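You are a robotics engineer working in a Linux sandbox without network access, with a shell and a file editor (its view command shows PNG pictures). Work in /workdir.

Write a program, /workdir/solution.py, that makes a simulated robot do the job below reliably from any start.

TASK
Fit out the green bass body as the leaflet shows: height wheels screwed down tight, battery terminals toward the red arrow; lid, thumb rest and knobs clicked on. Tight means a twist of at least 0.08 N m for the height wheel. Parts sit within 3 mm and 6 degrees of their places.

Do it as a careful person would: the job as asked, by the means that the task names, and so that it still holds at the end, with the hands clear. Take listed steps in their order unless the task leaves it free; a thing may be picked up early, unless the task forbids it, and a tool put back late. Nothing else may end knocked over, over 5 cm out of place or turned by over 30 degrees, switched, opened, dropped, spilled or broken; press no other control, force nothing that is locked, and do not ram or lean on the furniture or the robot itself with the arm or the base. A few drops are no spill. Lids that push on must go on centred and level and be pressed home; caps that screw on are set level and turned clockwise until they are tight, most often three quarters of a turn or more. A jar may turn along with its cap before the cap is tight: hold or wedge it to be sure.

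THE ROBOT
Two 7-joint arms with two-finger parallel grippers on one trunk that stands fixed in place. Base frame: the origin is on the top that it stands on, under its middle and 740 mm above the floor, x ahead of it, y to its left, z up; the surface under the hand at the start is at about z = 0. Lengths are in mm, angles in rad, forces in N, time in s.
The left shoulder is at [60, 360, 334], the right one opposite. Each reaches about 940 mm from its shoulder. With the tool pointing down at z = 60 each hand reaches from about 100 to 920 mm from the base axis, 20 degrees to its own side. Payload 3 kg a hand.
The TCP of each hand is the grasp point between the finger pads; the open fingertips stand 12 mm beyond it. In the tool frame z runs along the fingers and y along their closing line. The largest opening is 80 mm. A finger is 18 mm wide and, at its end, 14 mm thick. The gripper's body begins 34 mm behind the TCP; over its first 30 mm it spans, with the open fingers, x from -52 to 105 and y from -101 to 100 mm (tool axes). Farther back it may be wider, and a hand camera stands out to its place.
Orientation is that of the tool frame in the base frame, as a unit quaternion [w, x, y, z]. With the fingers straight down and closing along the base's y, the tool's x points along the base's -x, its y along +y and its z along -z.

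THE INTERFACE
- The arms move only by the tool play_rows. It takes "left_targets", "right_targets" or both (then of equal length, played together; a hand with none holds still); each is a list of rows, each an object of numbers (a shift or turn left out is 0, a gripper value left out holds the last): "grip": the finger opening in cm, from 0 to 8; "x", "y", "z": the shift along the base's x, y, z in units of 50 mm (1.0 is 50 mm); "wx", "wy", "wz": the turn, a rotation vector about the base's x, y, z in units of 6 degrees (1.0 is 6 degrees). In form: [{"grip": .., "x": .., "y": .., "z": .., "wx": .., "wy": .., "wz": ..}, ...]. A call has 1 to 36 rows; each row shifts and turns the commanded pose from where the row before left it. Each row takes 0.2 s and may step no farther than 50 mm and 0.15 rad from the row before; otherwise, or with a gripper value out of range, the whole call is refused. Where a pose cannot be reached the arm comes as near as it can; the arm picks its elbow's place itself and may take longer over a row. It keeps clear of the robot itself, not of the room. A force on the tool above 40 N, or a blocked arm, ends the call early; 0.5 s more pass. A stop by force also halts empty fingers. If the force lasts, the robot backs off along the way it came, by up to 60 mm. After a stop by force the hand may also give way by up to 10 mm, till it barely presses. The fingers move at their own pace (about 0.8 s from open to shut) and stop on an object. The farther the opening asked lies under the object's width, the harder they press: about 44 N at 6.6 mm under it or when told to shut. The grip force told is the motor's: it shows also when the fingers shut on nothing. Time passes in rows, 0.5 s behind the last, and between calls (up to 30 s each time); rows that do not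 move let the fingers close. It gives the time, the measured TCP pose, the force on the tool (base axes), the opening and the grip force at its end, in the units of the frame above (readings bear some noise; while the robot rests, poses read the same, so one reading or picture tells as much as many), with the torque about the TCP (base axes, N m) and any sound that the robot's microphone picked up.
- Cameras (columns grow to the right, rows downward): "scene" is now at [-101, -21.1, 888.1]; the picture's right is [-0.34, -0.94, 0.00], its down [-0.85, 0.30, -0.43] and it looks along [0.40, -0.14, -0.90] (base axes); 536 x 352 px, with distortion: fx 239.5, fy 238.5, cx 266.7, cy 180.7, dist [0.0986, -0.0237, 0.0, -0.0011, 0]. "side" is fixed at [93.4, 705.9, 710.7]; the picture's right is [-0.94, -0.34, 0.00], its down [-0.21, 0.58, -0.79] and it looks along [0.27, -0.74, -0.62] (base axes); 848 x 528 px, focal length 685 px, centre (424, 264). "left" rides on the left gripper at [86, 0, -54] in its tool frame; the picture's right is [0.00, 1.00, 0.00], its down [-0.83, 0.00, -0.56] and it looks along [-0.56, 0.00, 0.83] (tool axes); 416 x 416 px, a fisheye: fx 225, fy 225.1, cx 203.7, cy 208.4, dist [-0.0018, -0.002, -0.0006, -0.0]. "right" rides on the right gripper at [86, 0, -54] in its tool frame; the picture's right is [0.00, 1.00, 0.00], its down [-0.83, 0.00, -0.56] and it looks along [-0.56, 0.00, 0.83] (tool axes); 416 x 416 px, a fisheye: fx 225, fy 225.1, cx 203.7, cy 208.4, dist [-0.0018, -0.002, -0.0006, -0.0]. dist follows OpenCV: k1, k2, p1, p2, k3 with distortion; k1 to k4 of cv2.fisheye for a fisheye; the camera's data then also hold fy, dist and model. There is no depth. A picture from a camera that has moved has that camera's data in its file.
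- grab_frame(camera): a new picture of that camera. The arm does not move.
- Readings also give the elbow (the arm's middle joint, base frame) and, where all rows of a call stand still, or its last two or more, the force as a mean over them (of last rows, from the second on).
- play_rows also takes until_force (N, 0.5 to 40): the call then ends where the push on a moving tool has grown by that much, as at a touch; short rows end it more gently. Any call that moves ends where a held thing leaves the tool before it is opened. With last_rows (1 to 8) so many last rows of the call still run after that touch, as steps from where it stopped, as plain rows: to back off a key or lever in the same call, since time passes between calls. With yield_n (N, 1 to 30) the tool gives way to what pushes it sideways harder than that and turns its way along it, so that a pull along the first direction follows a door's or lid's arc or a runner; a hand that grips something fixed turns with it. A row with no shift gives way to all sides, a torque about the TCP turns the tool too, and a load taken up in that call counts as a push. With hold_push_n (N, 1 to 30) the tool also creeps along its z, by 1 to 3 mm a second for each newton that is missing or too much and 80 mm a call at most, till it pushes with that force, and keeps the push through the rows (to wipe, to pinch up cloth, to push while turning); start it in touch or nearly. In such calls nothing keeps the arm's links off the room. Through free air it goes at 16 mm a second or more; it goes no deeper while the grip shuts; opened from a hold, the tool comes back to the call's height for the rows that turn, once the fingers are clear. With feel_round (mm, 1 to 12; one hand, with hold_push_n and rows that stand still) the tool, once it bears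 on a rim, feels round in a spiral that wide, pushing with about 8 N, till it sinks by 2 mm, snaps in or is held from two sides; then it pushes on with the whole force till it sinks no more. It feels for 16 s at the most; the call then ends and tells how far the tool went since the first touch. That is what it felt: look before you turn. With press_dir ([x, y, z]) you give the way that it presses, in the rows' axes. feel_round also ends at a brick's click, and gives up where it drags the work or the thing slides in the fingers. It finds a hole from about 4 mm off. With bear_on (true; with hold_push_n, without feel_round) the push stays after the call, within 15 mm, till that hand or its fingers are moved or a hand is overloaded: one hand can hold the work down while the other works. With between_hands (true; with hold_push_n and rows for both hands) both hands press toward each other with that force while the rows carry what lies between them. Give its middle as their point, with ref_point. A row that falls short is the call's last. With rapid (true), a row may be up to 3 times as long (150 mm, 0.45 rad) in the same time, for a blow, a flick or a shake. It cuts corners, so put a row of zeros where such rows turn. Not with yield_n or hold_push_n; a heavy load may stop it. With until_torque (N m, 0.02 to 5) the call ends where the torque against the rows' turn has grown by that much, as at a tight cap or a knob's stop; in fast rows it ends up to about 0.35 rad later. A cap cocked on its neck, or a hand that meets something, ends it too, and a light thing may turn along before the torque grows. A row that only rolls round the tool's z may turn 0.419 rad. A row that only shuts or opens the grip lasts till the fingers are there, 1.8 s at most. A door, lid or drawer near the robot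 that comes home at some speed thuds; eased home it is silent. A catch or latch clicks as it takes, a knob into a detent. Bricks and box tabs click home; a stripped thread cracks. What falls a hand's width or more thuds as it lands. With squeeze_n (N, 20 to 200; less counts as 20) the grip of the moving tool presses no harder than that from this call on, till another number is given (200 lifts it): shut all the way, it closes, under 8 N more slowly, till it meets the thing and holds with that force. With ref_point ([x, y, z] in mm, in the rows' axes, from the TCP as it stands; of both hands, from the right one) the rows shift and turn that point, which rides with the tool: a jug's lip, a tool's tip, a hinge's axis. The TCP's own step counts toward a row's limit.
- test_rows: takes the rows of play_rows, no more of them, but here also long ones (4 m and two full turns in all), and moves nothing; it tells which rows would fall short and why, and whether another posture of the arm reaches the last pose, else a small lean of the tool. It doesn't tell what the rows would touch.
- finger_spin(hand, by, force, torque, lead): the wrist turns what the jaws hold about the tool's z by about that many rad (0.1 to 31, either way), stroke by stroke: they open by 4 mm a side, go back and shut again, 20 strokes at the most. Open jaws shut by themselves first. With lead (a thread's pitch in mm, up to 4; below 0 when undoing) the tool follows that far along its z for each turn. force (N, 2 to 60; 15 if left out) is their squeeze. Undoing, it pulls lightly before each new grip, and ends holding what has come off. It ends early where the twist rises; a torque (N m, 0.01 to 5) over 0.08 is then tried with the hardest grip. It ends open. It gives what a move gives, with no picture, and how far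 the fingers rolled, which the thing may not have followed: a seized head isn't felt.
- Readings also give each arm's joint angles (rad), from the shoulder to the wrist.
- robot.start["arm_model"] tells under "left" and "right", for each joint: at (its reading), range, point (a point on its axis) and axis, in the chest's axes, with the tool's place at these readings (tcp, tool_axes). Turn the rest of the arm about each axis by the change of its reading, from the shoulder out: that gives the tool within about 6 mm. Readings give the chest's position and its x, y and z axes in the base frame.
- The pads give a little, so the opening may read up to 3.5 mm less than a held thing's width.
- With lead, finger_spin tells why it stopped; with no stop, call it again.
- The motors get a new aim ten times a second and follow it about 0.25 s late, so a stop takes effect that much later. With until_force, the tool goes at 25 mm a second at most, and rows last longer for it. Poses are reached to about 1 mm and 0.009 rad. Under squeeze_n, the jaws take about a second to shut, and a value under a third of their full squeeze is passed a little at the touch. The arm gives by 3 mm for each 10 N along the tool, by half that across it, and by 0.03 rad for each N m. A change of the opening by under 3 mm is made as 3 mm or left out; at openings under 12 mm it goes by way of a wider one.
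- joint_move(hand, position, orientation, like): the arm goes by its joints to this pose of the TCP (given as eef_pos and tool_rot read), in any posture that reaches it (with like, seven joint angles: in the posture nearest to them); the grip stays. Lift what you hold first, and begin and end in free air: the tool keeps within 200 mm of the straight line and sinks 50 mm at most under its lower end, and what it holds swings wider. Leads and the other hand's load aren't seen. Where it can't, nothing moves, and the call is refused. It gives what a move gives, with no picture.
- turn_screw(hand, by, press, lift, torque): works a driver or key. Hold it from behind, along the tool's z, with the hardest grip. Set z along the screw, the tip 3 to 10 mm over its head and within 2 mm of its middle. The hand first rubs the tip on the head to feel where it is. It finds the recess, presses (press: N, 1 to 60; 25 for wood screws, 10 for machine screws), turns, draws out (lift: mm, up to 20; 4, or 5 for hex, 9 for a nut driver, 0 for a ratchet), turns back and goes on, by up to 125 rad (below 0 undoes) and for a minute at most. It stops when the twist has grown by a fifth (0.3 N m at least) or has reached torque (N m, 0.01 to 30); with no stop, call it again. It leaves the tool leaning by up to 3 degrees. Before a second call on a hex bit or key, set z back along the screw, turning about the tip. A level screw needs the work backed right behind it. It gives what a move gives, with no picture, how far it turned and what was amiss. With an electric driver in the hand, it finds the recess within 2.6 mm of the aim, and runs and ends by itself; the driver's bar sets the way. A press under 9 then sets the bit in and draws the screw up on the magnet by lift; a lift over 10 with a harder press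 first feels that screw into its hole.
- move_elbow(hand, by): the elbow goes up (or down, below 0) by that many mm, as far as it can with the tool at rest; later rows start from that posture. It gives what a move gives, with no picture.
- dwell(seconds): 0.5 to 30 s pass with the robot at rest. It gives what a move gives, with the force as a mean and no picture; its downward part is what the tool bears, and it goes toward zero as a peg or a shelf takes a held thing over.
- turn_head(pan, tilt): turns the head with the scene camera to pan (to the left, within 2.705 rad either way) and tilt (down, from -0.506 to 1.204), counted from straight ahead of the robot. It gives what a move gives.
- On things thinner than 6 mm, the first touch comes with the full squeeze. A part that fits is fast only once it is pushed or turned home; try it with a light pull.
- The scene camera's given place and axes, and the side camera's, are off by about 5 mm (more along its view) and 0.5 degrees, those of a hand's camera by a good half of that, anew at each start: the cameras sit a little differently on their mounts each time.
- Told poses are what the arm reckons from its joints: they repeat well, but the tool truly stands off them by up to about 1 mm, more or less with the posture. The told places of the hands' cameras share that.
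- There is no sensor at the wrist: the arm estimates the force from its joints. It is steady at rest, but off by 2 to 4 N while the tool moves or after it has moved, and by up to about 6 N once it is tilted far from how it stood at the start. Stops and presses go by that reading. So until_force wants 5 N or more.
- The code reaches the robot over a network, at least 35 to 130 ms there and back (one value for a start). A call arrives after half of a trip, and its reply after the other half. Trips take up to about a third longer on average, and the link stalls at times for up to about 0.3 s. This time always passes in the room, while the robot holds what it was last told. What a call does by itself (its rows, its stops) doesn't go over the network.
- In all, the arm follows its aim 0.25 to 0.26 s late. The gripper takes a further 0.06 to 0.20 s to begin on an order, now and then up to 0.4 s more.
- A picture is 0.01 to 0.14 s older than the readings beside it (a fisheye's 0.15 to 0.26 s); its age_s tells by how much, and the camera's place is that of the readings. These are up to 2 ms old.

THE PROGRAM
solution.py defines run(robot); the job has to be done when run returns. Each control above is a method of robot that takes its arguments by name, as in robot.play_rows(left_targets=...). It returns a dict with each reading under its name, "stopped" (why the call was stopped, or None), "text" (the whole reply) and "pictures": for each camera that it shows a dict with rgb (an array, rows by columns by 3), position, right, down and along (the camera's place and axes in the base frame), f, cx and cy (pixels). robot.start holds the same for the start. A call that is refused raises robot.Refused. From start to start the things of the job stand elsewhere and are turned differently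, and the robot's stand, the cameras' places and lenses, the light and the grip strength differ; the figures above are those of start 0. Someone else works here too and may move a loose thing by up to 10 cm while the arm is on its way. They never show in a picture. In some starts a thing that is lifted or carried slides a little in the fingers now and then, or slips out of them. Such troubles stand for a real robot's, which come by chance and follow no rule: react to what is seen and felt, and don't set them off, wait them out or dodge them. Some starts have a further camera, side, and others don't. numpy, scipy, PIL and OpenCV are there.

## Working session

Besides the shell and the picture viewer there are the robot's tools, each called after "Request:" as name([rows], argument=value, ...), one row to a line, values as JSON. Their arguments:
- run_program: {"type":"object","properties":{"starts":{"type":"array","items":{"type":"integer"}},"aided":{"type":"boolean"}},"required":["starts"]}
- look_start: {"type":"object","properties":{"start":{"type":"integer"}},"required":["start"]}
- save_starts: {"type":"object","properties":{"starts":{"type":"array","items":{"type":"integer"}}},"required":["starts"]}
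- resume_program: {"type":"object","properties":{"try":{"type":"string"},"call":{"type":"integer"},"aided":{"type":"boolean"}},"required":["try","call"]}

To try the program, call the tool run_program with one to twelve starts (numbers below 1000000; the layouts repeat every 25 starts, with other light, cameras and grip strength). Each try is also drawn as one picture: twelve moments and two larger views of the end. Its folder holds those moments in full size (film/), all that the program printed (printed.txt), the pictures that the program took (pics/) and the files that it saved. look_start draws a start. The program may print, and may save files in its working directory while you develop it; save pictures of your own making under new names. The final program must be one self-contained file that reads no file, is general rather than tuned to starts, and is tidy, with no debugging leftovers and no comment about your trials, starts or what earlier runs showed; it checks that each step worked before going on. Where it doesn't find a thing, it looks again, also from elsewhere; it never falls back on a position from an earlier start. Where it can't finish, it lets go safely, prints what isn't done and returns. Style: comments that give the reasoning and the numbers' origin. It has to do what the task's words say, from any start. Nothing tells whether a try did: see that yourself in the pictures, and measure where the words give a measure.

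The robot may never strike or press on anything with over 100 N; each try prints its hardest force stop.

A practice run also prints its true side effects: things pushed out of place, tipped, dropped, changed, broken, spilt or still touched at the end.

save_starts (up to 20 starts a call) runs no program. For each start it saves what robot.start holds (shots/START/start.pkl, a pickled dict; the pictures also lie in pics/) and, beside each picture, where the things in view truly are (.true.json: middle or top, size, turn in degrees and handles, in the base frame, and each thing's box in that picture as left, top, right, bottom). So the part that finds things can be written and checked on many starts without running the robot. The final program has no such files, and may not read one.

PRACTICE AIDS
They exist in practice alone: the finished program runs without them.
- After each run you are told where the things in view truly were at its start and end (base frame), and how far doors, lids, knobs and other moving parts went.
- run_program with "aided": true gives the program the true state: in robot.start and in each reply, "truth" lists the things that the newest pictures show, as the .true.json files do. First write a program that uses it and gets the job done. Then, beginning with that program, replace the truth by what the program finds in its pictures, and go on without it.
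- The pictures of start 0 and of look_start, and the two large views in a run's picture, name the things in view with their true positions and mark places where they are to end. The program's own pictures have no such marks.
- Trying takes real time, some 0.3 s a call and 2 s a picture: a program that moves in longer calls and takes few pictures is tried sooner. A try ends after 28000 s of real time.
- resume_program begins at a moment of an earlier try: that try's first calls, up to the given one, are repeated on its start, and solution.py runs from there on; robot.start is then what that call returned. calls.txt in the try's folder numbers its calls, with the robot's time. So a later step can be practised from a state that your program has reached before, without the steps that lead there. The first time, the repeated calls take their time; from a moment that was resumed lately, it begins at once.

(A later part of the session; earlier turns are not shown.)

```bash
cd /workdir/dev; wc -l src/*.py devtail.py; cat build.sh; cat src/00_head.py src/10_base.py src/15_parts.py
```

```text
    10 src/00_head.py
   268 src/10_base.py
   121 src/15_parts.py
   115 src/20_room.py
   169 src/30_fit.py
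   155 src/35_find.py
   310 src/40_move.py
   220 src/45_holds.py
   154 src/50_survey.py
   408 src/60_job.py
    73 devtail.py
  2003 total
#!/bin/bash
# sol.py: the program with dev hooks; "./build.sh run [extra.py]" also makes it the solution
cd /workdir/dev; cat src/*.py devtail.py > sol.py
if [ "$1" = run ]; then cat sol.py $2 > ../solution.py; fi
from copy import copy
from functools import cached_property
from itertools import islice, product

import cv2
import numpy as np
from scipy import fft
from scipy.sparse.csgraph import dijkstra
from scipy.spatial.distance import cdist
from scipy.spatial.transform import Rotation

HANDS = ("left", "right")
OTHER = {"left": "right", "right": "left"}
UP = np.array([0.0, 0.0, 1.0])


class Trouble(Exception):
    """A step did not work out; the text says which and how."""


class NoWay(Trouble):
    """An arm can't get to a pose; nothing has been touched."""


# ---------------------------------------------------------------- frames

def dot(a, b):
    return (a * b).sum(-1)


def length(a):
    return np.sqrt(dot(a, a))


def unit(a):
    return a / np.maximum(length(a), 1e-9)[..., None]


def wrap(degrees, period=360.0):
    return (degrees + period / 2) % period - period / 2


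def frame(place=(0, 0, 0), axes=None):
    F = np.eye(4)
    F[:3, 3] = place
    if axes is not None:
        F[:3, :3] = axes
    return F


def inverse(F):
    return frame(-F[:3, :3].T @ F[:3, 3], F[:3, :3].T)


def carry(F, points):
    """Points of the frame F, in the frame that F is given in."""
    return np.asarray(points, float) @ F[:3, :3].T + F[:3, 3]


def turn(axis, degrees):
    return Rotation.from_euler(axis, degrees, degrees=True).as_matrix()


def lying(x, y, z, yaw=0.0):
    """The frame of a thing that lies level."""
    return frame((x, y, z), turn("z", yaw))


def yaw_of(F):
    """The heading of a level thing, or of a tool that points down."""
    return np.degrees(np.arctan2(-F[0, 1], F[1, 1]))


def tool_at(place, yaw, lean=0.0, roll=0.0):
    """A tool pose. The fingers point down and the camera looks toward yaw. lean swings the
    fingertips that way, about the closing line, which lowers the camera; roll tips that line."""
    return frame(place, turn("z", yaw) @ turn("y", -lean) @ turn("x", roll) @ np.diag([-1.0, 1, -1]))


def shifted(F, by):
    return frame(F[:3, 3] + by, F[:3, :3])


def corner_gap(a, b):
    """The distance from the solid behind two faces that meet squarely, given the distances from these."""
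    return np.hypot(np.maximum(a, 0), np.maximum(b, 0)) + np.minimum(np.maximum(a, b), 0)


def box_gap(points, low, high):
    over = np.maximum(np.asarray(low, float) - points, points - np.asarray(high, float))
    return length(np.maximum(over, 0)) + np.minimum(over.max(-1), 0)


def carry_all(frames, points):
    return np.einsum("nij,mj->nmi", frames[:, :3, :3], points) + frames[:, None, :3, 3]


def nudged(F, step):
    """F after a shift (mm) and a turn (rad) in its own axes."""
    return F @ frame(step[:3], Rotation.from_rotvec(step[3:]).as_matrix())


# ---------------------------------------------------------------- cameras

# A hand's camera in its tool frame (columns: right, down, along), as the robot's data give it.
MOUNT = frame((86.2, 0, -54.1), np.array([[0, -0.8266, -0.5628], [1, 0, 0], [0, -0.5628, 0.8266]]))
FREE_VIEW = np.array([0, -np.sin(0.3), np.cos(0.3)])  # the middle of what the fingers leave free of its picture


class Shot:
    """A picture with its lens and with the pose that the robot tells for the camera."""

    def __init__(self, picture, hand=None, opening=80.0):
        self.hand, self.opening, self.screens = hand, opening, []
        self.rgb = np.asarray(picture["rgb"], np.float32)
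        self.focal = np.array([picture["f"], picture.get("fy", picture["f"])])
        self.centre = np.array([picture["cx"], picture["cy"]])
        self.dist = np.r_[picture.get("dist", []), np.zeros(5)]
        self.fisheye = picture.get("model") == "fisheye"
        u, _, vt = np.linalg.svd(np.array([picture[k] for k in ("right", "down", "along")], float).T)
        self.pose = frame(picture["position"], u @ vt)
        self.tool = self.pose @ inverse(MOUNT)

    def pixels(self, seen):
        """Where points given in the camera's axes show in the picture."""
        x, y, z = np.moveaxis(seen, -1, 0)
        k = self.dist
        if self.fisheye:
            r = np.hypot(x, y) + 1e-9
            t = np.arctan2(r, z)
            s = t * t
            gain = t * (1 + s * (k[0] + s * (k[1] + s * (k[2] + s * k[3])))) / r
            a, b = x * gain, y * gain
        else:
            a, b = x / np.maximum(z, 1), y / np.maximum(z, 1)
            s = np.minimum(a * a + b * b, 3)
            gain = 1 + s * (k[0] + s * (k[1] + s * k[4]))
            a, b = (a * gain + 2 * k[2] * a * b + k[3] * (s + 2 * a * a),
                    b * gain + 2 * k[3] * a * b + k[2] * (s + 2 * b * b))
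        return np.stack([a, b], -1) * self.focal + self.centre

    def project(self, points):
        return self.pixels(carry(inverse(self.pose), points))

    def colours(self, points):
        return sample(self.rgb, self.project(points))

    @property
    def eye(self):
        return self.pose[:3, 3]

    @property
    def aim(self):
        """The point of the table in the middle of what the fingers leave free."""
        ray = self.pose[:3, :3] @ FREE_VIEW
        return self.eye - ray * self.eye[2] / ray[2]

    def unscreened(self):
        """The same picture, with the held part counted as something to be seen."""
        shot = copy(self)
        shot.screens = []
        shot.clear = clear_pixels(shot)
        return shot

    @cached_property
    def clear(self):
        return clear_pixels(self)

    @cached_property
    def smooth(self):
        return cv2.GaussianBlur(np.log(self.rgb + 15), (0, 0), 0.7)


def sample(image, uv, method=cv2.INTER_LINEAR):
    grid = uv.astype(np.float32).reshape(-1, uv.shape[-2], 2)
    values = cv2.remap(image, grid, None, method)
    return values.reshape(uv.shape[:-1] + image.shape[2:])


def plane(xs, ys, z):
    """A level grid of points: rows go by x, columns by y."""
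    X, Y = np.meshgrid(xs, ys, indexing="ij")
    return np.stack([X, Y, np.full(X.shape, float(z))], -1)


def in_view(seen):
    """Whether points in a hand camera's axes lie in its picture, short of the fingers."""
    r = np.hypot(seen[..., 0], seen[..., 1]) + 1e-9
    angle = np.arctan2(r, seen[..., 2])
    across, along = seen[..., 0] / r * angle, seen[..., 1] / r * angle
    # The frame ends 0.9 rad off the axis, the lens at 1.05, and the fingertips stand 0.24 rad below
    # the axis; each is taken with a margin for the mount's play.
    return (angle < 1.0) & (np.abs(across) < 0.87) & (along > -0.89) & (along < 0.2)


# ---------------------------------------------------------------- the arms' kinematics

# Link lengths and joint ranges as robot.start["arm_model"] gives them. The left arm counts its
# four rolling joints the other way round.
SHOULDER = {"left": np.array([60.0, 360, 334]), "right": np.array([60.0, -360, 334])}
MIRROR = {"left": np.array([-1.0, 1, -1, 1, -1, 1, -1]), "right": np.ones(7)}
JOINT_MIN = np.array([-2.862, -1.728, -2.862, 0.105, -2.862, -0.576, -3.648])
JOINT_MAX = np.array([2.862, 1.728, 2.862, 3.037, 2.862, 3.124, 2.077])
UPPER_ARM, FOREARM, ELBOW_SET, WRIST_SET, WRIST_TO_TCP = 316.0, 384.0, 82.5, 88.0, 207.0


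def spin(v, axis, angle):
    c, s = np.cos(angle)[..., None], np.sin(angle)[..., None]
    return v * c + np.cross(axis, v) * s + axis * dot(axis, v)[..., None] * (1 - c)


def angle_about(a, b, axis):
    return np.arctan2(dot(np.cross(a, b), axis), dot(a, b))


def arm_shape(hand, joints):
    """For rows of joint angles: the tool frames, and the centres of the spheres of ARM_RADII."""
    q = (np.atleast_2d(joints) * MIRROR[hand]).T
    axis2 = np.stack([-np.sin(q[0]), np.cos(q[0]), 0 * q[0]], -1)
    upper = spin(UP + 0 * axis2, axis2, q[1])
    axis4 = spin(axis2, upper, q[2])
    fore = spin(upper, axis4, q[3])
    axis6 = spin(axis4, fore, q[4])
    z = spin(fore, axis6, q[5])
    out = np.cross(z, axis6)
    x = spin(-out, z, q[6])
    shoulder = SHOULDER[hand]
    elbow = shoulder + UPPER_ARM * upper + ELBOW_SET * np.cross(axis4, upper)
    wrist = elbow - ELBOW_SET * np.cross(axis4, fore) + FOREARM * fore
    flange = wrist + WRIST_SET * out
    tools = np.tile(np.eye(4), (len(z), 1, 1))
    tools[:, :3] = np.stack([x, np.cross(z, x), z, flange + WRIST_TO_TCP * z], -1)
    spheres = [shoulder + 70 * axis2, shoulder - 70 * axis2,
               shoulder + 100 * upper, shoulder + 180 * upper, shoulder + 260 * upper,
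               elbow + 55 * axis4, elbow - 55 * axis4, wrist - 320 * fore, wrist - 250 * fore,
               wrist - 180 * fore + 30 * axis6, wrist - 120 * fore + 70 * axis6,
               wrist - 60 * fore + 78 * axis6, wrist + 78 * axis6, wrist + 25 * axis6,
               wrist, flange - 45 * z, flange]
    return tools, np.stack(spheres, 1)


# Spheres that cover the links from the shoulder to the wrist, sized from pictures of the arms.
ARM_RADII = np.array([60, 60, 58, 58, 58, 58, 58, 56, 56, 50, 40, 42, 52, 52, 48, 47, 47.0])
LOWER_ARM = slice(9, None)


def postures(hand, tool, count=120):
    """All joint angles that give this tool pose, for `count` readings of the last joint."""
    x, z = tool[:3, 0], tool[:3, 2]
    q7 = np.linspace(-np.pi, np.pi, count, endpoint=False)
    out = spin(np.tile(-x, (count, 1)), z, -q7)
    axis6 = np.cross(out, z)
    reach = tool[:3, 3] - WRIST_TO_TCP * z - WRIST_SET * out - SHOULDER[hand]
    span, reach = length(reach), unit(reach)
    a, b = np.hypot(UPPER_ARM, ELBOW_SET), np.hypot(FOREARM, ELBOW_SET)
    kink_a, kink_b = np.arctan(ELBOW_SET / UPPER_ARM), np.arctan(ELBOW_SET / FOREARM)
    found = []
    with np.errstate(invalid="ignore", divide="ignore"):
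        # The triangle of shoulder, elbow and wrist gives the elbow's bend and the angle between
        # the forearm and the line of reach. The forearm also stands square to the sixth axis.
        q4 = np.pi - np.arccos((a * a + b * b - span ** 2) / (2 * a * b)) + kink_a + kink_b
        cone = np.arccos((b * b + span ** 2 - a * a) / (2 * b * span)) + kink_b
        side = np.cross(axis6, reach)
        swing = np.arccos(np.cos(cone) / length(side))
        side = unit(side)
        for way in (1, -1):
            fore = spin(np.cross(side, axis6), axis6, way * swing)
            axis4 = unit(np.cross(reach, fore))
            upper = spin(fore, axis4, -q4)
            for over in (1, -1):
                q1 = np.arctan2(over * upper[:, 1], over * upper[:, 0])
                axis2 = np.stack([-np.sin(q1), np.cos(q1), 0 * q1], -1)
                found.append(np.stack([q1, over * np.arccos(np.clip(upper[:, 2], -1, 1)),
                                       angle_about(axis2, axis4, upper), q4, angle_about(axis4, axis6, fore),
                                       angle_about(fore, z, axis6), q7], -1))
        q = np.concatenate(found) * MIRROR[hand]
        q[:, 6] -= 2 * np.pi * (q[:, 6] > JOINT_MAX[6])
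        return q[((q > JOINT_MIN + 0.04) & (q < JOINT_MAX - 0.04)).all(1)]


# ---------------------------------------------------------------- the parts and their seats

def rim(x, y, z, a, b, r, step=2.0):
    """Samples round a level a by b rectangle with corner radius r: point, tangent, outward normal."""
    half, samples = np.array([a / 2 - r, b / 2 - r, 0]), []
    for quarter, corner in enumerate(((1, 1, 0), (-1, 1, 0), (-1, -1, 0), (1, -1, 0))):
        count = int(round(2.4 * r / step))
        for part in (np.arange(count) + 0.5) / max(count, 1):
            normal = turn("z", 90 * (quarter + part))[:, 0]
            samples.append((half * corner + r * normal, np.cross(UP, normal), normal))
        normal, side = turn("z", 90 * (quarter + 1))[:, 0], 2 * half[quarter % 2]
        count = int(round(side / step))
        for part in (np.arange(count) + 0.5) / max(count, 1) - 0.5:
            tangent = np.cross(UP, normal)
            samples.append((normal * [a / 2, b / 2, 0] + part * side * tangent, tangent, normal))
    samples = np.array(samples)
    samples[:, 0] += (x, y, z)
    return samples


def solid(a, b, r, levels, x=0.0, y=0.0):
    """The corners of a convex solid: a rounded rectangle, drawn in by `inset` at each height."""
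    steps = np.radians(np.linspace(0, 90, 7 if r > 2.5 else 3))
    corners = []
    for z, inset in levels:
        radius = max(r - inset, 0.05)
        for sx, sy in ((1, 1), (-1, 1), (-1, -1), (1, -1)):
            corners += [(x + sx * (a / 2 - inset - radius + radius * np.cos(t)),
                         y + sy * (b / 2 - inset - radius + radius * np.sin(t)), z) for t in steps]
    return np.array(corners)


class Kind:
    """A sort of part. Its frame lies under its middle, with y along the line that the jaws close on.

    `levels` shape its solid and `marks` are the rims on its top. `colour` is the log ratio of its
    top to the wood round it (brightness, red to green, blue to green) and `spread` how far that
    varies with the light. `grip` is the TCP's height over its underside, chosen so that the
    fingertips stay clear of the table and, at its seat, of what lies beside it."""

    def __init__(self, name, count, size, radius, levels, marks, colour, spread, grip):
        self.name, self.count, self.size, self.radius = name, count, np.array(size, float), radius
        self.colour, self.spread, self.grip = np.array(colour), np.array(spread), grip
        self.height = self.size[2]
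        self.round = 2 * radius >= size[0]
        self.corners = solid(size[0], size[1], radius, levels)
        self.marks = np.concatenate([np.zeros((0, 3, 3))] + [rim(*mark) for mark in marks])
        self.shoulder = max(z for z, inset in levels if inset == 0)
        self.top = np.concatenate([rim(0, 0, self.shoulder, size[0], size[1], radius), self.marks])


# Sizes and colours were measured with the hand cameras.
POCKETS = (-28.5, -9.5, 9.5, 28.5)
PAD = Kind("pad", 2, (82, 32, 11), 1.5, ((0, 0), (10.5, 0), (11, 0.5)), (),
           (0.45, -0.11, 0), (0.1, 0.03, 0.05), 18)
PICKUP = Kind("pickup", 2, (88.2, 37.7, 20), 4.5, ((0, 0), (19, 0), (19.5, 0.5)),
              [(x, y, 20, 7.5, 7.5, 3.75) for x in POCKETS for y in (-8, 8)],
              (-0.95, -0.11, 0.24), (0.45, 0.05, 0.09), 22)
WHEEL = Kind("height wheel", 2, (22.4, 22.4, 8), 11.2, ((0, 0), (7.5, 0), (8, 0.5)), [(0, 0, 8, 6.5, 6.5, 3.25)],
             (0.38, -0.13, 0.23), (0.28, 0.045, 0.07), 13.5)
BRIDGE = Kind("bridge", 1, (112, 26, 11), 6.5, ((0, 0), (10.5, 0), (11, 0.5)),
              [(x, 0, 11, 6.6, 6.6, 3.3) for x in (-46, 46)] + [(x, 0, 11, 13.8, 16.8, 0.5) for x in POCKETS],
              (0.22, -0.11, 0.2), (0.3, 0.05, 0.08), 15)
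SADDLE = Kind("saddle", 4, (13, 15.7, 15), 0.5, ((0, 0), (14.5, 0), (15, 0.5)), [(0, 0, 15, 1.9, 15, 0.1)],
              (0.2, 0, -0.27), (0.32, 0.09, 0.17), 20.5)
THUMB_REST = Kind("thumb rest", 1, (64, 14.7, 15), 3.5, ((0, 0), (12, 0), (14, 1), (15, 3)), (),
                  (-0.83, 0.26, 0.07), (0.27, 0.11, 0.09), 15)
TAILPIECE = Kind("tailpiece", 1, (98, 19, 14), 9.4, ((0, 0), (12.8, 0), (14, 1.2)),
                 [(x, 0, 14, 8.5, 8.5, 4.25) for x in (-39, 39)], (0.2, 0.04, -0.42), (0.32, 0.08, 0.17), 14.5)
BATTERY = Kind("battery", 1, (45, 25.3, 17), 2, ((0, 0), (16, 0), (17, 1)), (),
               (-0.12, -0.34, -0.02), (0.2, 0.12, 0.11), 23.5)
LID = Kind("lid", 1, (66, 38, 14), 0.5, ((0, 0), (3, 0)), (), (-1.25, -0.13, 0.3), (0.35, 0.04, 0.07), 17)
KNOB = (2, (19.4, 19.4, 18), 9.7, ((0, 0), (15, 0), (17, 3), (18, 7)), [(0, 0, 15, 19.4, 19.4, 9.7)])
BLACK_KNOB = Kind("black knob", *KNOB, (-1.6, -0.06, 0.21), (0.33, 0.06, 0.1), 15.5)
CHROME_KNOB = Kind("chrome knob", *KNOB, (0.2, -0.07, 0.1), (0.17, 0.035, 0.05), 15.5)
KINDS = (PAD, PICKUP, WHEEL, BRIDGE, SADDLE, THUMB_REST, TAILPIECE, BATTERY, LID, BLACK_KNOB, CHROME_KNOB)


class Thing:
    """One part and where it is. While it is held, `in_hand` is its frame in the tool's; once it is
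    fitted, `seat` is its frame in the body's."""

    def __init__(self, kind, pose):
        self.kind, self.pose, self.in_hand, self.seat = kind, pose, None, None

    @property
    def place(self):
        return self.pose[:3, 3]

    def gap(self, points):
        a, b, height = self.kind.size
        p, r = carry(inverse(self.pose), points), self.kind.radius
        beside = corner_gap(np.abs(p[..., 0]) - a / 2 + r, np.abs(p[..., 1]) - b / 2 + r) - r
        return corner_gap(beside, p[..., 2] - height)

    def footprint(self):
        a, b, _ = self.kind.size
        return carry(self.pose, np.vstack([rim(0, 0, 2, a, b, self.kind.radius, 4)[:, 0], (0, 0, 2)]))

    def spheres(self):
        a, b, _ = self.kind.size
        floor = [(x, y, 3) for x in np.linspace(3 - a / 2, a / 2 - 3, int(a / 12) + 2) for y in (3 - b / 2, b / 2 - 3)]
        return np.c_[carry(self.in_hand, floor), np.full(len(floor), 3.0)]


# The bass body, measured with the hand cameras. Its frame has the origin on the table under the
# middle between the pickup cavities, x toward the leaflet and y toward the tail.
# Cavities: x, y and size. Pins: x, y, diameter and height.
BODY_TOP = 45.0
BODY_OUTLINE = ((-153, 95), (-146, 140), (-123, 180), (-85, 207), (-30, 214), (30, 214), (85, 207), (123, 180),
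                (146, 140), (153, 95), (143, 45), (117, -10), (116, -45), (134, -110), (133, -180), (110, -228),
                (80, -228), (30, -186), (-95, -188), (-120, -175), (-128, -130), (-114, -45), (-117, -10), (-143, 45))
CAVITIES = ((0, 51, 90.0, 39.1), (0, -51, 90.0, 39.1), (104.1, 104, 28.2, 56.5))
NECK_POCKET = (0, -146.1, 60.6, 70.3)
POSTS = ((46, 121.1, 6, 22), (-46, 121.1, 6, 22))
STUDS = ((39, 177.3, 7.5, 15), (-39, 177.3, 7.5, 15))
THUMB_PINS = ((78, 19, 4.3, 8), (78, -21, 4.3, 8))
SHAFTS = ((-98.2, 157.1, 5.8, 12.7), (-120.1, 113.9, 5.8, 12.7), (-116.2, 67.1, 5.8, 12.7), (-95.1, 24, 5.8, 12.7))
PINS = POSTS + STUDS + THUMB_PINS + SHAFTS
```

```bash
cd /workdir/dev; cat src/20_room.py src/40_move.py
```

```text
# ---------------------------------------------------------------- the room

# The body is fixed to the bench, so the walls and the leaflet are measured in its frame too.
BACK_WALL, RIGHT_WALL, LEFT_EDGE, FRONT_EDGE = 375.0, -628.0, 625.0, -440.0
MAT = (163.0, 241.0)
LEAFLET_FOOT, LEAFLET_TOP, LEAFLET_HALF = np.array([175.0, 0, 0]), np.array([322.0, 0, 267]), 208.0
TIP = 12.0  # the fingertips stand this far beyond the TCP

# Spheres (x, y, z, radius in the tool frame) over the gripper's body, its plug, camera and wrist.
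PALM = np.array([(x, y, z, 11) for x in (-10, 10) for y in np.linspace(-91, 91, 11) for z in (-45, -90)]
                + [(x, y, -67, 11) for x in (-10, 10) for y in (-91, 91)]
                + [(-49, y, z, 5) for y in (-14, 0, 14) for z in (-49, -64, -78)]
                + [(93, 0, -66, 21), (62, 0, -80, 9), (0, 0, -135, 46), (0, 0, -170, 46)]
                + [(0, y, -130, 24) for y in (-78, -50, 50, 78)])


def hand_spheres(opening):
    """The palm and the fingers, which are 18 mm wide, 14 mm thick at the end and thicker from 16 mm up."""
    section = ((3, 9), (11, 9), (3, -3), (11, -3), (17, -13), (23, -24))
    return np.vstack([PALM, [(x, side * (opening / 2 + y), z, 3)
                             for side in (1, -1) for x in (-6, 0, 6) for y, z in section]])


HAND_OPEN = hand_spheres(80)


def rod_gap(points, start, end, radius):
    start, span = np.asarray(start, float), np.subtract(end, start)
    along = np.clip(dot(points - start, span) / dot(span, span), 0, 1)
    return length(points - start - along[..., None] * span) - radius


def outline_distances(reach=600):
    """A map of the distance from the body's outline, a cell to the millimetre; below 0 inside."""
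    inside = np.zeros((2 * reach + 1,) * 2, np.uint8)
    cv2.fillPoly(inside, [np.array(BODY_OUTLINE, np.int32)[:, ::-1] + reach], 1)
    return cv2.distanceTransform(1 - inside, cv2.DIST_L2, 0) - cv2.distanceTransform(inside, cv2.DIST_L2, 0)


BESIDE_BODY = outline_distances()


def beside_body(points):
    """The level distance from the body's outline, for points in the body's frame."""
    reach = len(BESIDE_BODY) // 2
    cells = np.clip(np.round(points[..., :2]).astype(int), -reach, reach) + reach
    return BESIDE_BODY[cells[..., 0], cells[..., 1]]


class Room:
    """What the arms have to keep clear of. Each `gap` is a distance, and below 0 inside."""

    def __init__(self):
        self.body = None
        self.leaflet = np.array([-1, 1]) * (LEAFLET_HALF + 60)  # its two sides; till it is seen, all it may take up
        self.things = []

    def furniture_gap(self, points):
        """The distance from the walls, the leaflet, the bass body and the next bench's clutter."""
        p = carry(inverse(self.body), points)
        x, y, z = np.moveaxis(p, -1, 0)
        slope = unit(LEAFLET_TOP - LEAFLET_FOOT)
        face = np.maximum(z * slope[0] - (x - LEAFLET_FOOT[0]) * slope[2], z - LEAFLET_TOP[2])
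        leaflet = corner_gap(face, np.maximum(self.leaflet[0] - y, y - self.leaflet[1]))
        return np.minimum.reduce([BACK_WALL - x, y - RIGHT_WALL, leaflet, corner_gap(beside_body(p), z - BODY_TOP),
                                  box_gap(p, (-900, 740, -50), (900, 2000, 160))])

    def fittings_gap(self, points):
        """The distance from all the space that the body's pins and fitted parts may take up."""
        return box_gap(carry(inverse(self.body), points), (-133, -73, 0), (124, 190, BODY_TOP + 29))

    @staticmethod
    def stand_gap(points):
        """The distance from the robot's fixed parts: the camera post and the arms' bases with their plates."""
        p = np.array(points, float)
        p[..., 1] = np.abs(p[..., 1])
        return np.minimum.reduce([corner_gap(length(p[..., :2]) - 53, p[..., 2] - 45), rod_gap(p, (0, 0, 0), (0, 0, 60), 42),
                                  box_gap(p, (-130, -25, 82), (73, 25, 113)),
                                  rod_gap(p, (-8, 0, 110), (-100, 0, 888), 28),
                                  rod_gap(p, (60, 360, -50), (60, 360, 90), 82),
                                  rod_gap(p, (60, 360, 90), (60, 360, 334), 58),
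                                  box_gap(p, (-95, 265, -50), (80, 455, 22)),
                                  box_gap(p, (-90, 285, -50), (50, 435, 100))])

    def things_gap(self, points, but=()):
        """The distance from the parts and from the body's pins."""
        flat = points.reshape(-1, 3)
        low, high = flat.min(0) - 100, flat.max(0) + 100
        gaps = [np.full(points.shape[:-1], 100.0)]
        gaps += [thing.gap(points) for thing in self.things if thing not in but and thing.in_hand is None
                 and box_gap(thing.place, low, high) < 0]
        for x, y, diameter, height in PINS:
            foot = carry(self.body, (x, y, BODY_TOP))
            if box_gap(foot, low, high) < 0:
                gaps.append(rod_gap(points, foot, foot + height * UP, diameter / 2))
        return np.minimum.reduce(gaps)

    def sight(self, eye, points, spheres):
        """Whether neither furniture nor the robot's stand nor these spheres hide points from the eye."""
        rays = eye - points
        stations = points[..., None, :] + np.linspace(0.02, 0.8, 16)[:, None] * rays[..., None, :]
        free = np.minimum(self.furniture_gap(stations), self.stand_gap(stations)).min(-1) > 0
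        for centre, radius in zip(*spheres):
            along = np.clip(dot(centre - points, rays) / dot(rays, rays), 0, 1)
            free &= length(points + along[..., None] * rays - centre) > radius + 8
        return free

    def open_table(self, points):
        """Whether points lie over bare table: off the mat, the leaflet, the robot and the edges."""
        x, y, _ = np.moveaxis(carry(inverse(self.body), points), -1, 0)
        return ((x < BACK_WALL - 6) & (x > FRONT_EDGE) & (y > RIGHT_WALL + 6) & (y < LEFT_EDGE - 8)
                & ((np.abs(x) > MAT[0]) | (np.abs(y) > MAT[1])) & (self.stand_gap(points * [1, 1, 0]) > 6)
                & ((x < MAT[0]) | (y < self.leaflet[0]) | (y > self.leaflet[1])))


# ---------------------------------------------------------------- moving

TRAVEL = 34.0  # nothing on a travelling hand goes lower: the tallest loose part is 20 mm high
SELF_GAP = 4.0  # the spheres over the links are generous, so little more is asked between them
SWAY = 0.1  # rad; joint_move won't tip a loaded hand by much more
COARSE_HAND = np.array([(0, y, z, 22) for y in (-78, 0, 78) for z in (-58, -130)] + [(93, 0, -66, 21)], float)


def upright_posture(hand, bearing, radius, height):
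    """The posture with the elbow straight up that holds the tool at this place round the arm's base."""
    place = SHOULDER[hand] * [1, 1, 0] + turn("z", bearing) @ [radius, 0, height]
    choice = postures(hand, tool_at(place, bearing))
    return choice[(np.abs(choice[:, 2]) + np.abs(choice[:, 4])).argmin()]


# An idle arm waits high up over its own side. The right one has a wall beside it, so it points ahead.
PARKED = {"left": upright_posture("left", 35, 330, 340), "right": upright_posture("right", 0, 330, 340)}


def sway(hand, way):
    """How far the tool tips, on a way through these postures, beyond what its ends make it."""
    along = arm_shape(hand, way)[0][:, :3, 2]
    return length(along - unit(np.linspace(along[0], along[-1], len(way)))).max()


def arm_spheres(hand, joints):
    """Centres and radii of spheres over a whole arm and its hand."""
    tools, centres = arm_shape(hand, joints)
    shell = np.array([(0, y, -70, 48) for y in (-65, 0, 65)]
                     + [(93, 0, -66, 25), (0, 0, -140, 60), (0, 35, -10, 32), (0, -35, -10, 32)], float)
    return np.vstack([centres[0], carry(tools[0], shell[:, :3])]), np.r_[ARM_RADII, shell[:, 3]]


class Arms:
    """Moves the arms clear of the room, in postures of its own choosing."""

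    def __init__(self, robot, room):
        self.robot, self.room, self.state = robot, room, robot.start
        self.mount = {hand: MOUNT for hand in HANDS}
        self.bias = {hand: np.zeros(3) for hand in HANDS}
        self.load = {hand: None for hand in HANDS}
        self.held_at = {}
        # Each move lands some 0.3 mm off its aim, by chance. Rows are therefore counted from the
        # last aim: counted from the reading, they would carry that error on into the next move.
        self.aim = {hand: self.tool(hand) for hand in HANDS}

    def joints(self, hand):
        return np.array(self.state[hand + "_joint angles"])

    def opening(self, hand):
        return self.state[hand + "_gripper_width"]

    def force(self, hand):
        return np.array(self.state.get(hand + "_mean force", self.state[hand + "_wrist_force"]))

    def tool(self, hand):
        """The tool's pose, in the same reckoning as the hand's camera."""
        w, x, y, z = self.state[hand + "_tool_rot"]
        return frame(self.state[hand + "_eef_pos"] + self.bias[hand], Rotation.from_quat([x, y, z, w]).as_matrix())

    def call(self, name, **arguments):
        try:
            self.state = getattr(self.robot, name)(**arguments)
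        except self.robot.Refused as why:
            raise NoWay(f"{name} was refused: {why}") from why
        return self.state

    def look(self, camera):
        # A fisheye's picture is up to 0.26 s old, and the arm sways for a moment after a move.
        self.call("dwell", seconds=0.6)
        picture = self.robot.grab_frame(camera=camera)["pictures"][camera]
        if camera not in HANDS:
            return Shot(picture)
        shot = Shot(picture, camera, self.opening(camera))
        shot.pose = shot.tool @ self.mount[camera]
        shot.links = self.links(camera, self.joints(camera))
        if self.load[camera] is not None:
            shot.screens = [carry(shot.tool @ self.load[camera].in_hand, self.load[camera].kind.corners)]
        drift = (shot.tool - self.tool(camera))[:3, 3]
        self.bias[camera], self.aim[camera] = self.bias[camera] + drift, shifted(self.aim[camera], drift)
        return shot

    # -- clearance

    def outline(self, hand, opening=None):
        """Spheres over a hand and what it holds, in the tool frame."""
        spheres = hand_spheres(self.opening(hand) if opening is None else opening)
        load = self.load[hand]
        return spheres if load is None else np.vstack([spheres, load.spheres()])

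    def gaps(self, hand, joints, outline, other=None):
        """For rows of joint angles: the least distances from the room and from the robot itself."""
        tools, links = arm_shape(hand, joints)
        shell = carry_all(tools, outline[:, :3])
        points, radii = np.concatenate([links[:, 2:], shell], 1), np.r_[ARM_RADII[2:], outline[:, 3]]
        room = (self.room.furniture_gap(points) - radii).min(1)
        low, low_radii = points[:, 3:], radii[3:]
        own = (self.room.stand_gap(low) - low_radii).min(1)
        low, low_radii = points[:, LOWER_ARM.start - 2:], radii[LOWER_ARM.start - 2:]
        for k in range(3):
            own = np.minimum(own, (length(low - links[:, k, None]) - low_radii - ARM_RADII[k]).min(1))
        centres, sizes = arm_spheres(OTHER[hand], self.joints(OTHER[hand]) if other is None else other)
        apart = (cdist(points.reshape(-1, 3), centres) - sizes).min(1).reshape(len(points), -1)
        own = np.minimum(own, (apart - radii).min(1))
        return room, own, shell

    def strain(self, hand, joints):
        """How poor postures are: elbow swung aside, joints near their ends, links near things."""
        room, own, _ = self.gaps(hand, joints, COARSE_HAND, PARKED[OTHER[hand]])
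        slack = np.minimum(joints - JOINT_MIN, JOINT_MAX - joints)
        cost = (joints[:, 2] ** 2 + 0.12 * joints[:, 4] ** 2 + 60 * (np.maximum(0.16 - slack, 0) ** 2).sum(1)
                + (np.maximum(30 - room, 0) / 15) ** 2 + (np.maximum(35 - own, 0) / 15) ** 2)
        return np.where((room > 1) & (own > SELF_GAP), cost, np.inf)

    def posture(self, hand, tools, near=None, wrist=None):
        """The cost and the angles of the best posture at tools[0] that leads on through the rest.

        Close to its base an arm has to turn its wrist over, and with a load it can't turn it back;
        `wrist` keeps the fifth joint near that angle."""
        cost, later = None, None
        for tool in reversed(tools):
            joints = postures(hand, tool)
            joints = joints[(np.abs(joints[:, 2]) < 1.9) & (wrist is None or np.abs(joints[:, 4] - wrist) < 1.2)]
            if not len(joints):
                return np.inf, None
            own = self.strain(hand, joints) / len(tools)
            if later is not None:
                apart = np.abs(joints[:, None] - later[None]).max(-1)
                own = own + np.where(apart < 0.9, cost + apart ** 2, np.inf).min(1)
            cost, later = own, joints
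        if near is not None:
            cost = cost + 0.35 * np.abs(later - near).max(1)
        return cost.min(), later[cost.argmin()]

    def way_is_clear(self, hand, start, end):
        """Whether the straight way between two postures keeps its distance from everything."""
        count = int(np.abs(end - start).max() / 0.04) + 3
        way = np.linspace(start, end, count)
        if self.load[hand] is not None and sway(hand, way) > SWAY:
            return False
        outline = self.outline(hand)
        room, own, shell = self.gaps(hand, way, outline)
        low = np.minimum(shell[..., 2] - TRAVEL + 8, self.room.fittings_gap(shell))
        low = (low - outline[:, 3]).min(1)
        # Next to an end that is itself close to something, no more is asked than that end has.
        moved = np.abs(way - start).max(1), np.abs(way - end).max(1)
        for gap, wanted in ((room, 20), (own, 22), (low, 8)):
            need = np.minimum(wanted, np.minimum(gap[0] - 2 + 15 * moved[0], gap[-1] - 2 + 15 * moved[1]))
            if (gap < need).any():
                return False
        return True

    def waypoints(self, hand, start, end):
        """Postures to pass through: above both ends and the way between them, and on an arc round the arm's base."""
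        found, bearings = [], []

        def add(tool, near):
            choice = postures(hand, tool)
            if len(choice):
                found.append(choice[np.abs(choice - near).max(1).argmin()])

        for joints in (start, end):
            tool = arm_shape(hand, joints)[0][0]
            out = (tool[:3, 3] - SHOULDER[hand]) * [1, 1, 0]
            home = unit(out) * (420 - length(out))
            bearings.append(np.arctan2(out[1], out[0]))
            for by in (25 * UP, 60 * UP, 150 * UP, 60 * UP + 0.3 * home, 90 * UP + 0.7 * home, -70 * tool[:3, 2]):
                add(shifted(tool, by), joints)
        for joints in np.linspace(start, end, 6)[1:-1]:
            tool = arm_shape(hand, joints)[0][0]
            out = unit((tool[:3, 3] - SHOULDER[hand]) * [1, 1, 0])
            for height, far in product((75, 130), (-40, 0, 50)):
                add(tool_at(tool[:3, 3] * [1, 1, 0] + height * UP + far * out, yaw_of(tool)), joints)
        for bearing in (bearings[0], np.mean(bearings), bearings[1]):
            for radius, height in ((340, 130), (460, 130), (400, 220), (360, 360)):
                upright = upright_posture(hand, np.degrees(bearing), radius, height)
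                for last in (start[6], (start[6] + end[6]) / 2, end[6]):
                    found.append(np.r_[upright[:6], last])
        found = np.array(found)
        room, own, _ = self.gaps(hand, found, self.outline(hand))
        return found[(room > 10) & (own > 12)]

    def route(self, hand, end, refused):
        """The quickest clear chain of postures to `end`. Ways are checked only once they are wanted."""
        start = self.joints(hand)
        if not refused and self.way_is_clear(hand, start, end):
            return [end]
        nodes = np.vstack([start, end, self.waypoints(hand, start, end)])
        apart = np.abs(nodes[:, None] - nodes[None])
        # A joint_move takes 0.8 s and 1.3 s more for each rad of the joint that goes farthest.
        seconds = 0.8 + 1.3 * apart.max(-1) + 0.3 * apart[..., :6].sum(-1)
        for here, there in refused:
            seconds[np.ix_(*(np.abs(nodes - joints).max(1) < 0.1 for joints in (here, there)))] = 0
        checked = set()
        for _ in range(400):
            _, before = dijkstra(seconds, indices=0, return_predecessors=True)
            if before[1] < 0:
                break
            chain = [1]
            while chain[0]:
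                chain.insert(0, before[chain[0]])
            for a, b in zip(chain, chain[1:]):
                if (a, b) not in checked and not self.way_is_clear(hand, nodes[a], nodes[b]):
                    seconds[a, b] = seconds[b, a] = 0
                    break
                checked.add((a, b))
            else:
                return list(nodes[chain[1:]])
        raise NoWay(f"no clear way for the {hand} arm")

    def has_route(self, hand, end):
        try:
            return bool(self.route(hand, end, []))
        except NoWay:
            return False

    # -- moves

    def travel(self, hand, tool, joints):
        """Goes to a tool pose through free air, and arrives in the given posture."""
        refused = []
        chain = self.route(hand, joints, refused)
        while chain:
            like = chain.pop(0)
            goal = arm_shape(hand, like)[0][0] if chain else tool
            x, y, z, w = Rotation.from_matrix(goal[:3, :3]).as_quat().tolist()
            try:
                reply = self.call("joint_move", hand=hand, position=(goal[:3, 3] - self.bias[hand]).tolist(),
                                  orientation=[w, x, y, z], like=like.tolist())
            except NoWay:
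                refused.append((self.joints(hand), like))
                if len(refused) > 5:
                    raise
                chain = self.route(hand, joints, refused)
                continue
            self.aim[hand] = self.tool(hand) if reply["stopped"] else goal
            self.check(hand, reply)

    def check(self, hand, reply, touch_expected=False):
        """Raises the trouble, if any, that a move's reply tells of."""
        if self.load[hand] is not None and not self.holds(hand):
            raise Trouble(f"the {self.load[hand].kind.name} slipped out of the {hand} hand")
        if reply["stopped"] and not touch_expected:
            raise Trouble(f"the {hand} arm was stopped: {reply['stopped']}")

    def holds(self, hand):
        """Whether the jaws are still as far apart as when they took their load."""
        return abs(self.opening(hand) - self.held_at[hand]) < 2.5 and "left the" not in (self.state["stopped"] or "")

    def reach(self, hand, tools):
        """Travels to tools[0], in a posture that leads on through the others."""
        cost, joints = self.posture(hand, tools, self.joints(hand))
        if not np.isfinite(cost):
            raise NoWay(f"the {hand} arm has no posture for that place")
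        self.travel(hand, tools[0], joints)

    def park(self, hand):
        """Takes an arm out of the other's way and out of the head's view."""
        if np.abs(self.joints(hand) - PARKED[hand])[:6].max() > 0.1:
            joints = np.r_[PARKED[hand][:6], np.clip(self.joints(hand)[6], -2.6, 1.0)]
            self.travel(hand, arm_shape(hand, joints)[0][0], joints)

    def rows(self, hand, goals, step, grip=None):
        """Rows for straight moves through these poses, none longer than `step` mm or 0.12 rad."""
        rows, jaws = [], {} if grip is None else {"grip": float(np.clip(grip, 0, 80)) / 10}
        for start, goal in zip([self.aim[hand], *goals], goals):
            shift = goal[:3, 3] - start[:3, 3]
            twist = Rotation.from_matrix(goal[:3, :3] @ start[:3, :3].T).as_rotvec()
            count = int(max(1, np.ceil(length(shift) / step), np.ceil(length(twist) / 0.12)))
            # The robot rounds each row to 0.1 mm. Rounding the stations instead keeps that from adding up.
            for part in np.diff(np.round(np.outer(np.arange(count + 1) / count, shift), 1), axis=0):
                values = np.r_[part / 50, twist / np.radians(6) / count].tolist()
                rows.append(dict(zip(("x", "y", "z", "wx", "wy", "wz"), values), **jaws))
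        return rows

    def slide(self, hand, *goals, step=30.0, grip=None, pressing=False, **options):
        """Moves straight through these poses. Where it is `pressing`, the tool may stay behind its aim."""
        start, rows = self.aim[hand], self.rows(hand, goals, step, grip)
        for first in range(0, len(rows), 36):
            reply = self.call("play_rows", **{hand + "_targets": rows[first:first + 36]}, **options)
            if reply["stopped"]:
                break
        short = (self.tool(hand) - goals[-1])[:3, 3]
        if "row's line" in (reply["stopped"] or ""):
            way = unit((goals[-1] - start)[:3, 3])
            self.aim[hand] = shifted(goals[-1], way * dot(short, way))
        elif reply["stopped"] or length(short) > 4 and not (pressing or options):
            note("RESYNC", short)
            self.aim[hand] = self.tool(hand)
        else:
            self.aim[hand] = goals[-1]
        self.check(hand, reply, touch_expected=bool(options))

    def shift(self, hand, by, step=15.0, **options):
        self.slide(hand, shifted(self.aim[hand], by), step=step, **options)

    def grip(self, hand, opening, **options):
        self.call("play_rows", **{hand + "_targets": [{"grip": float(np.clip(opening, 0, 80)) / 10}]}, **options)

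    def can_follow(self, hand, tools):
        """Whether the robot itself expects to get through these poses, one after the other."""
        rows = self.rows(hand, tools, 20)[:36]
        return "would fall short" not in self.robot.test_rows(**{hand + "_targets": rows})["text"]

    def links(self, hand, joints):
        """Spheres over all of the robot that may come into this hand's picture."""
        centres, radii = arm_spheres(OTHER[hand], self.joints(OTHER[hand]))
        return np.vstack([centres, arm_shape(hand, joints)[1][0, :-3]]), np.r_[radii, ARM_RADII[:-3]]
```

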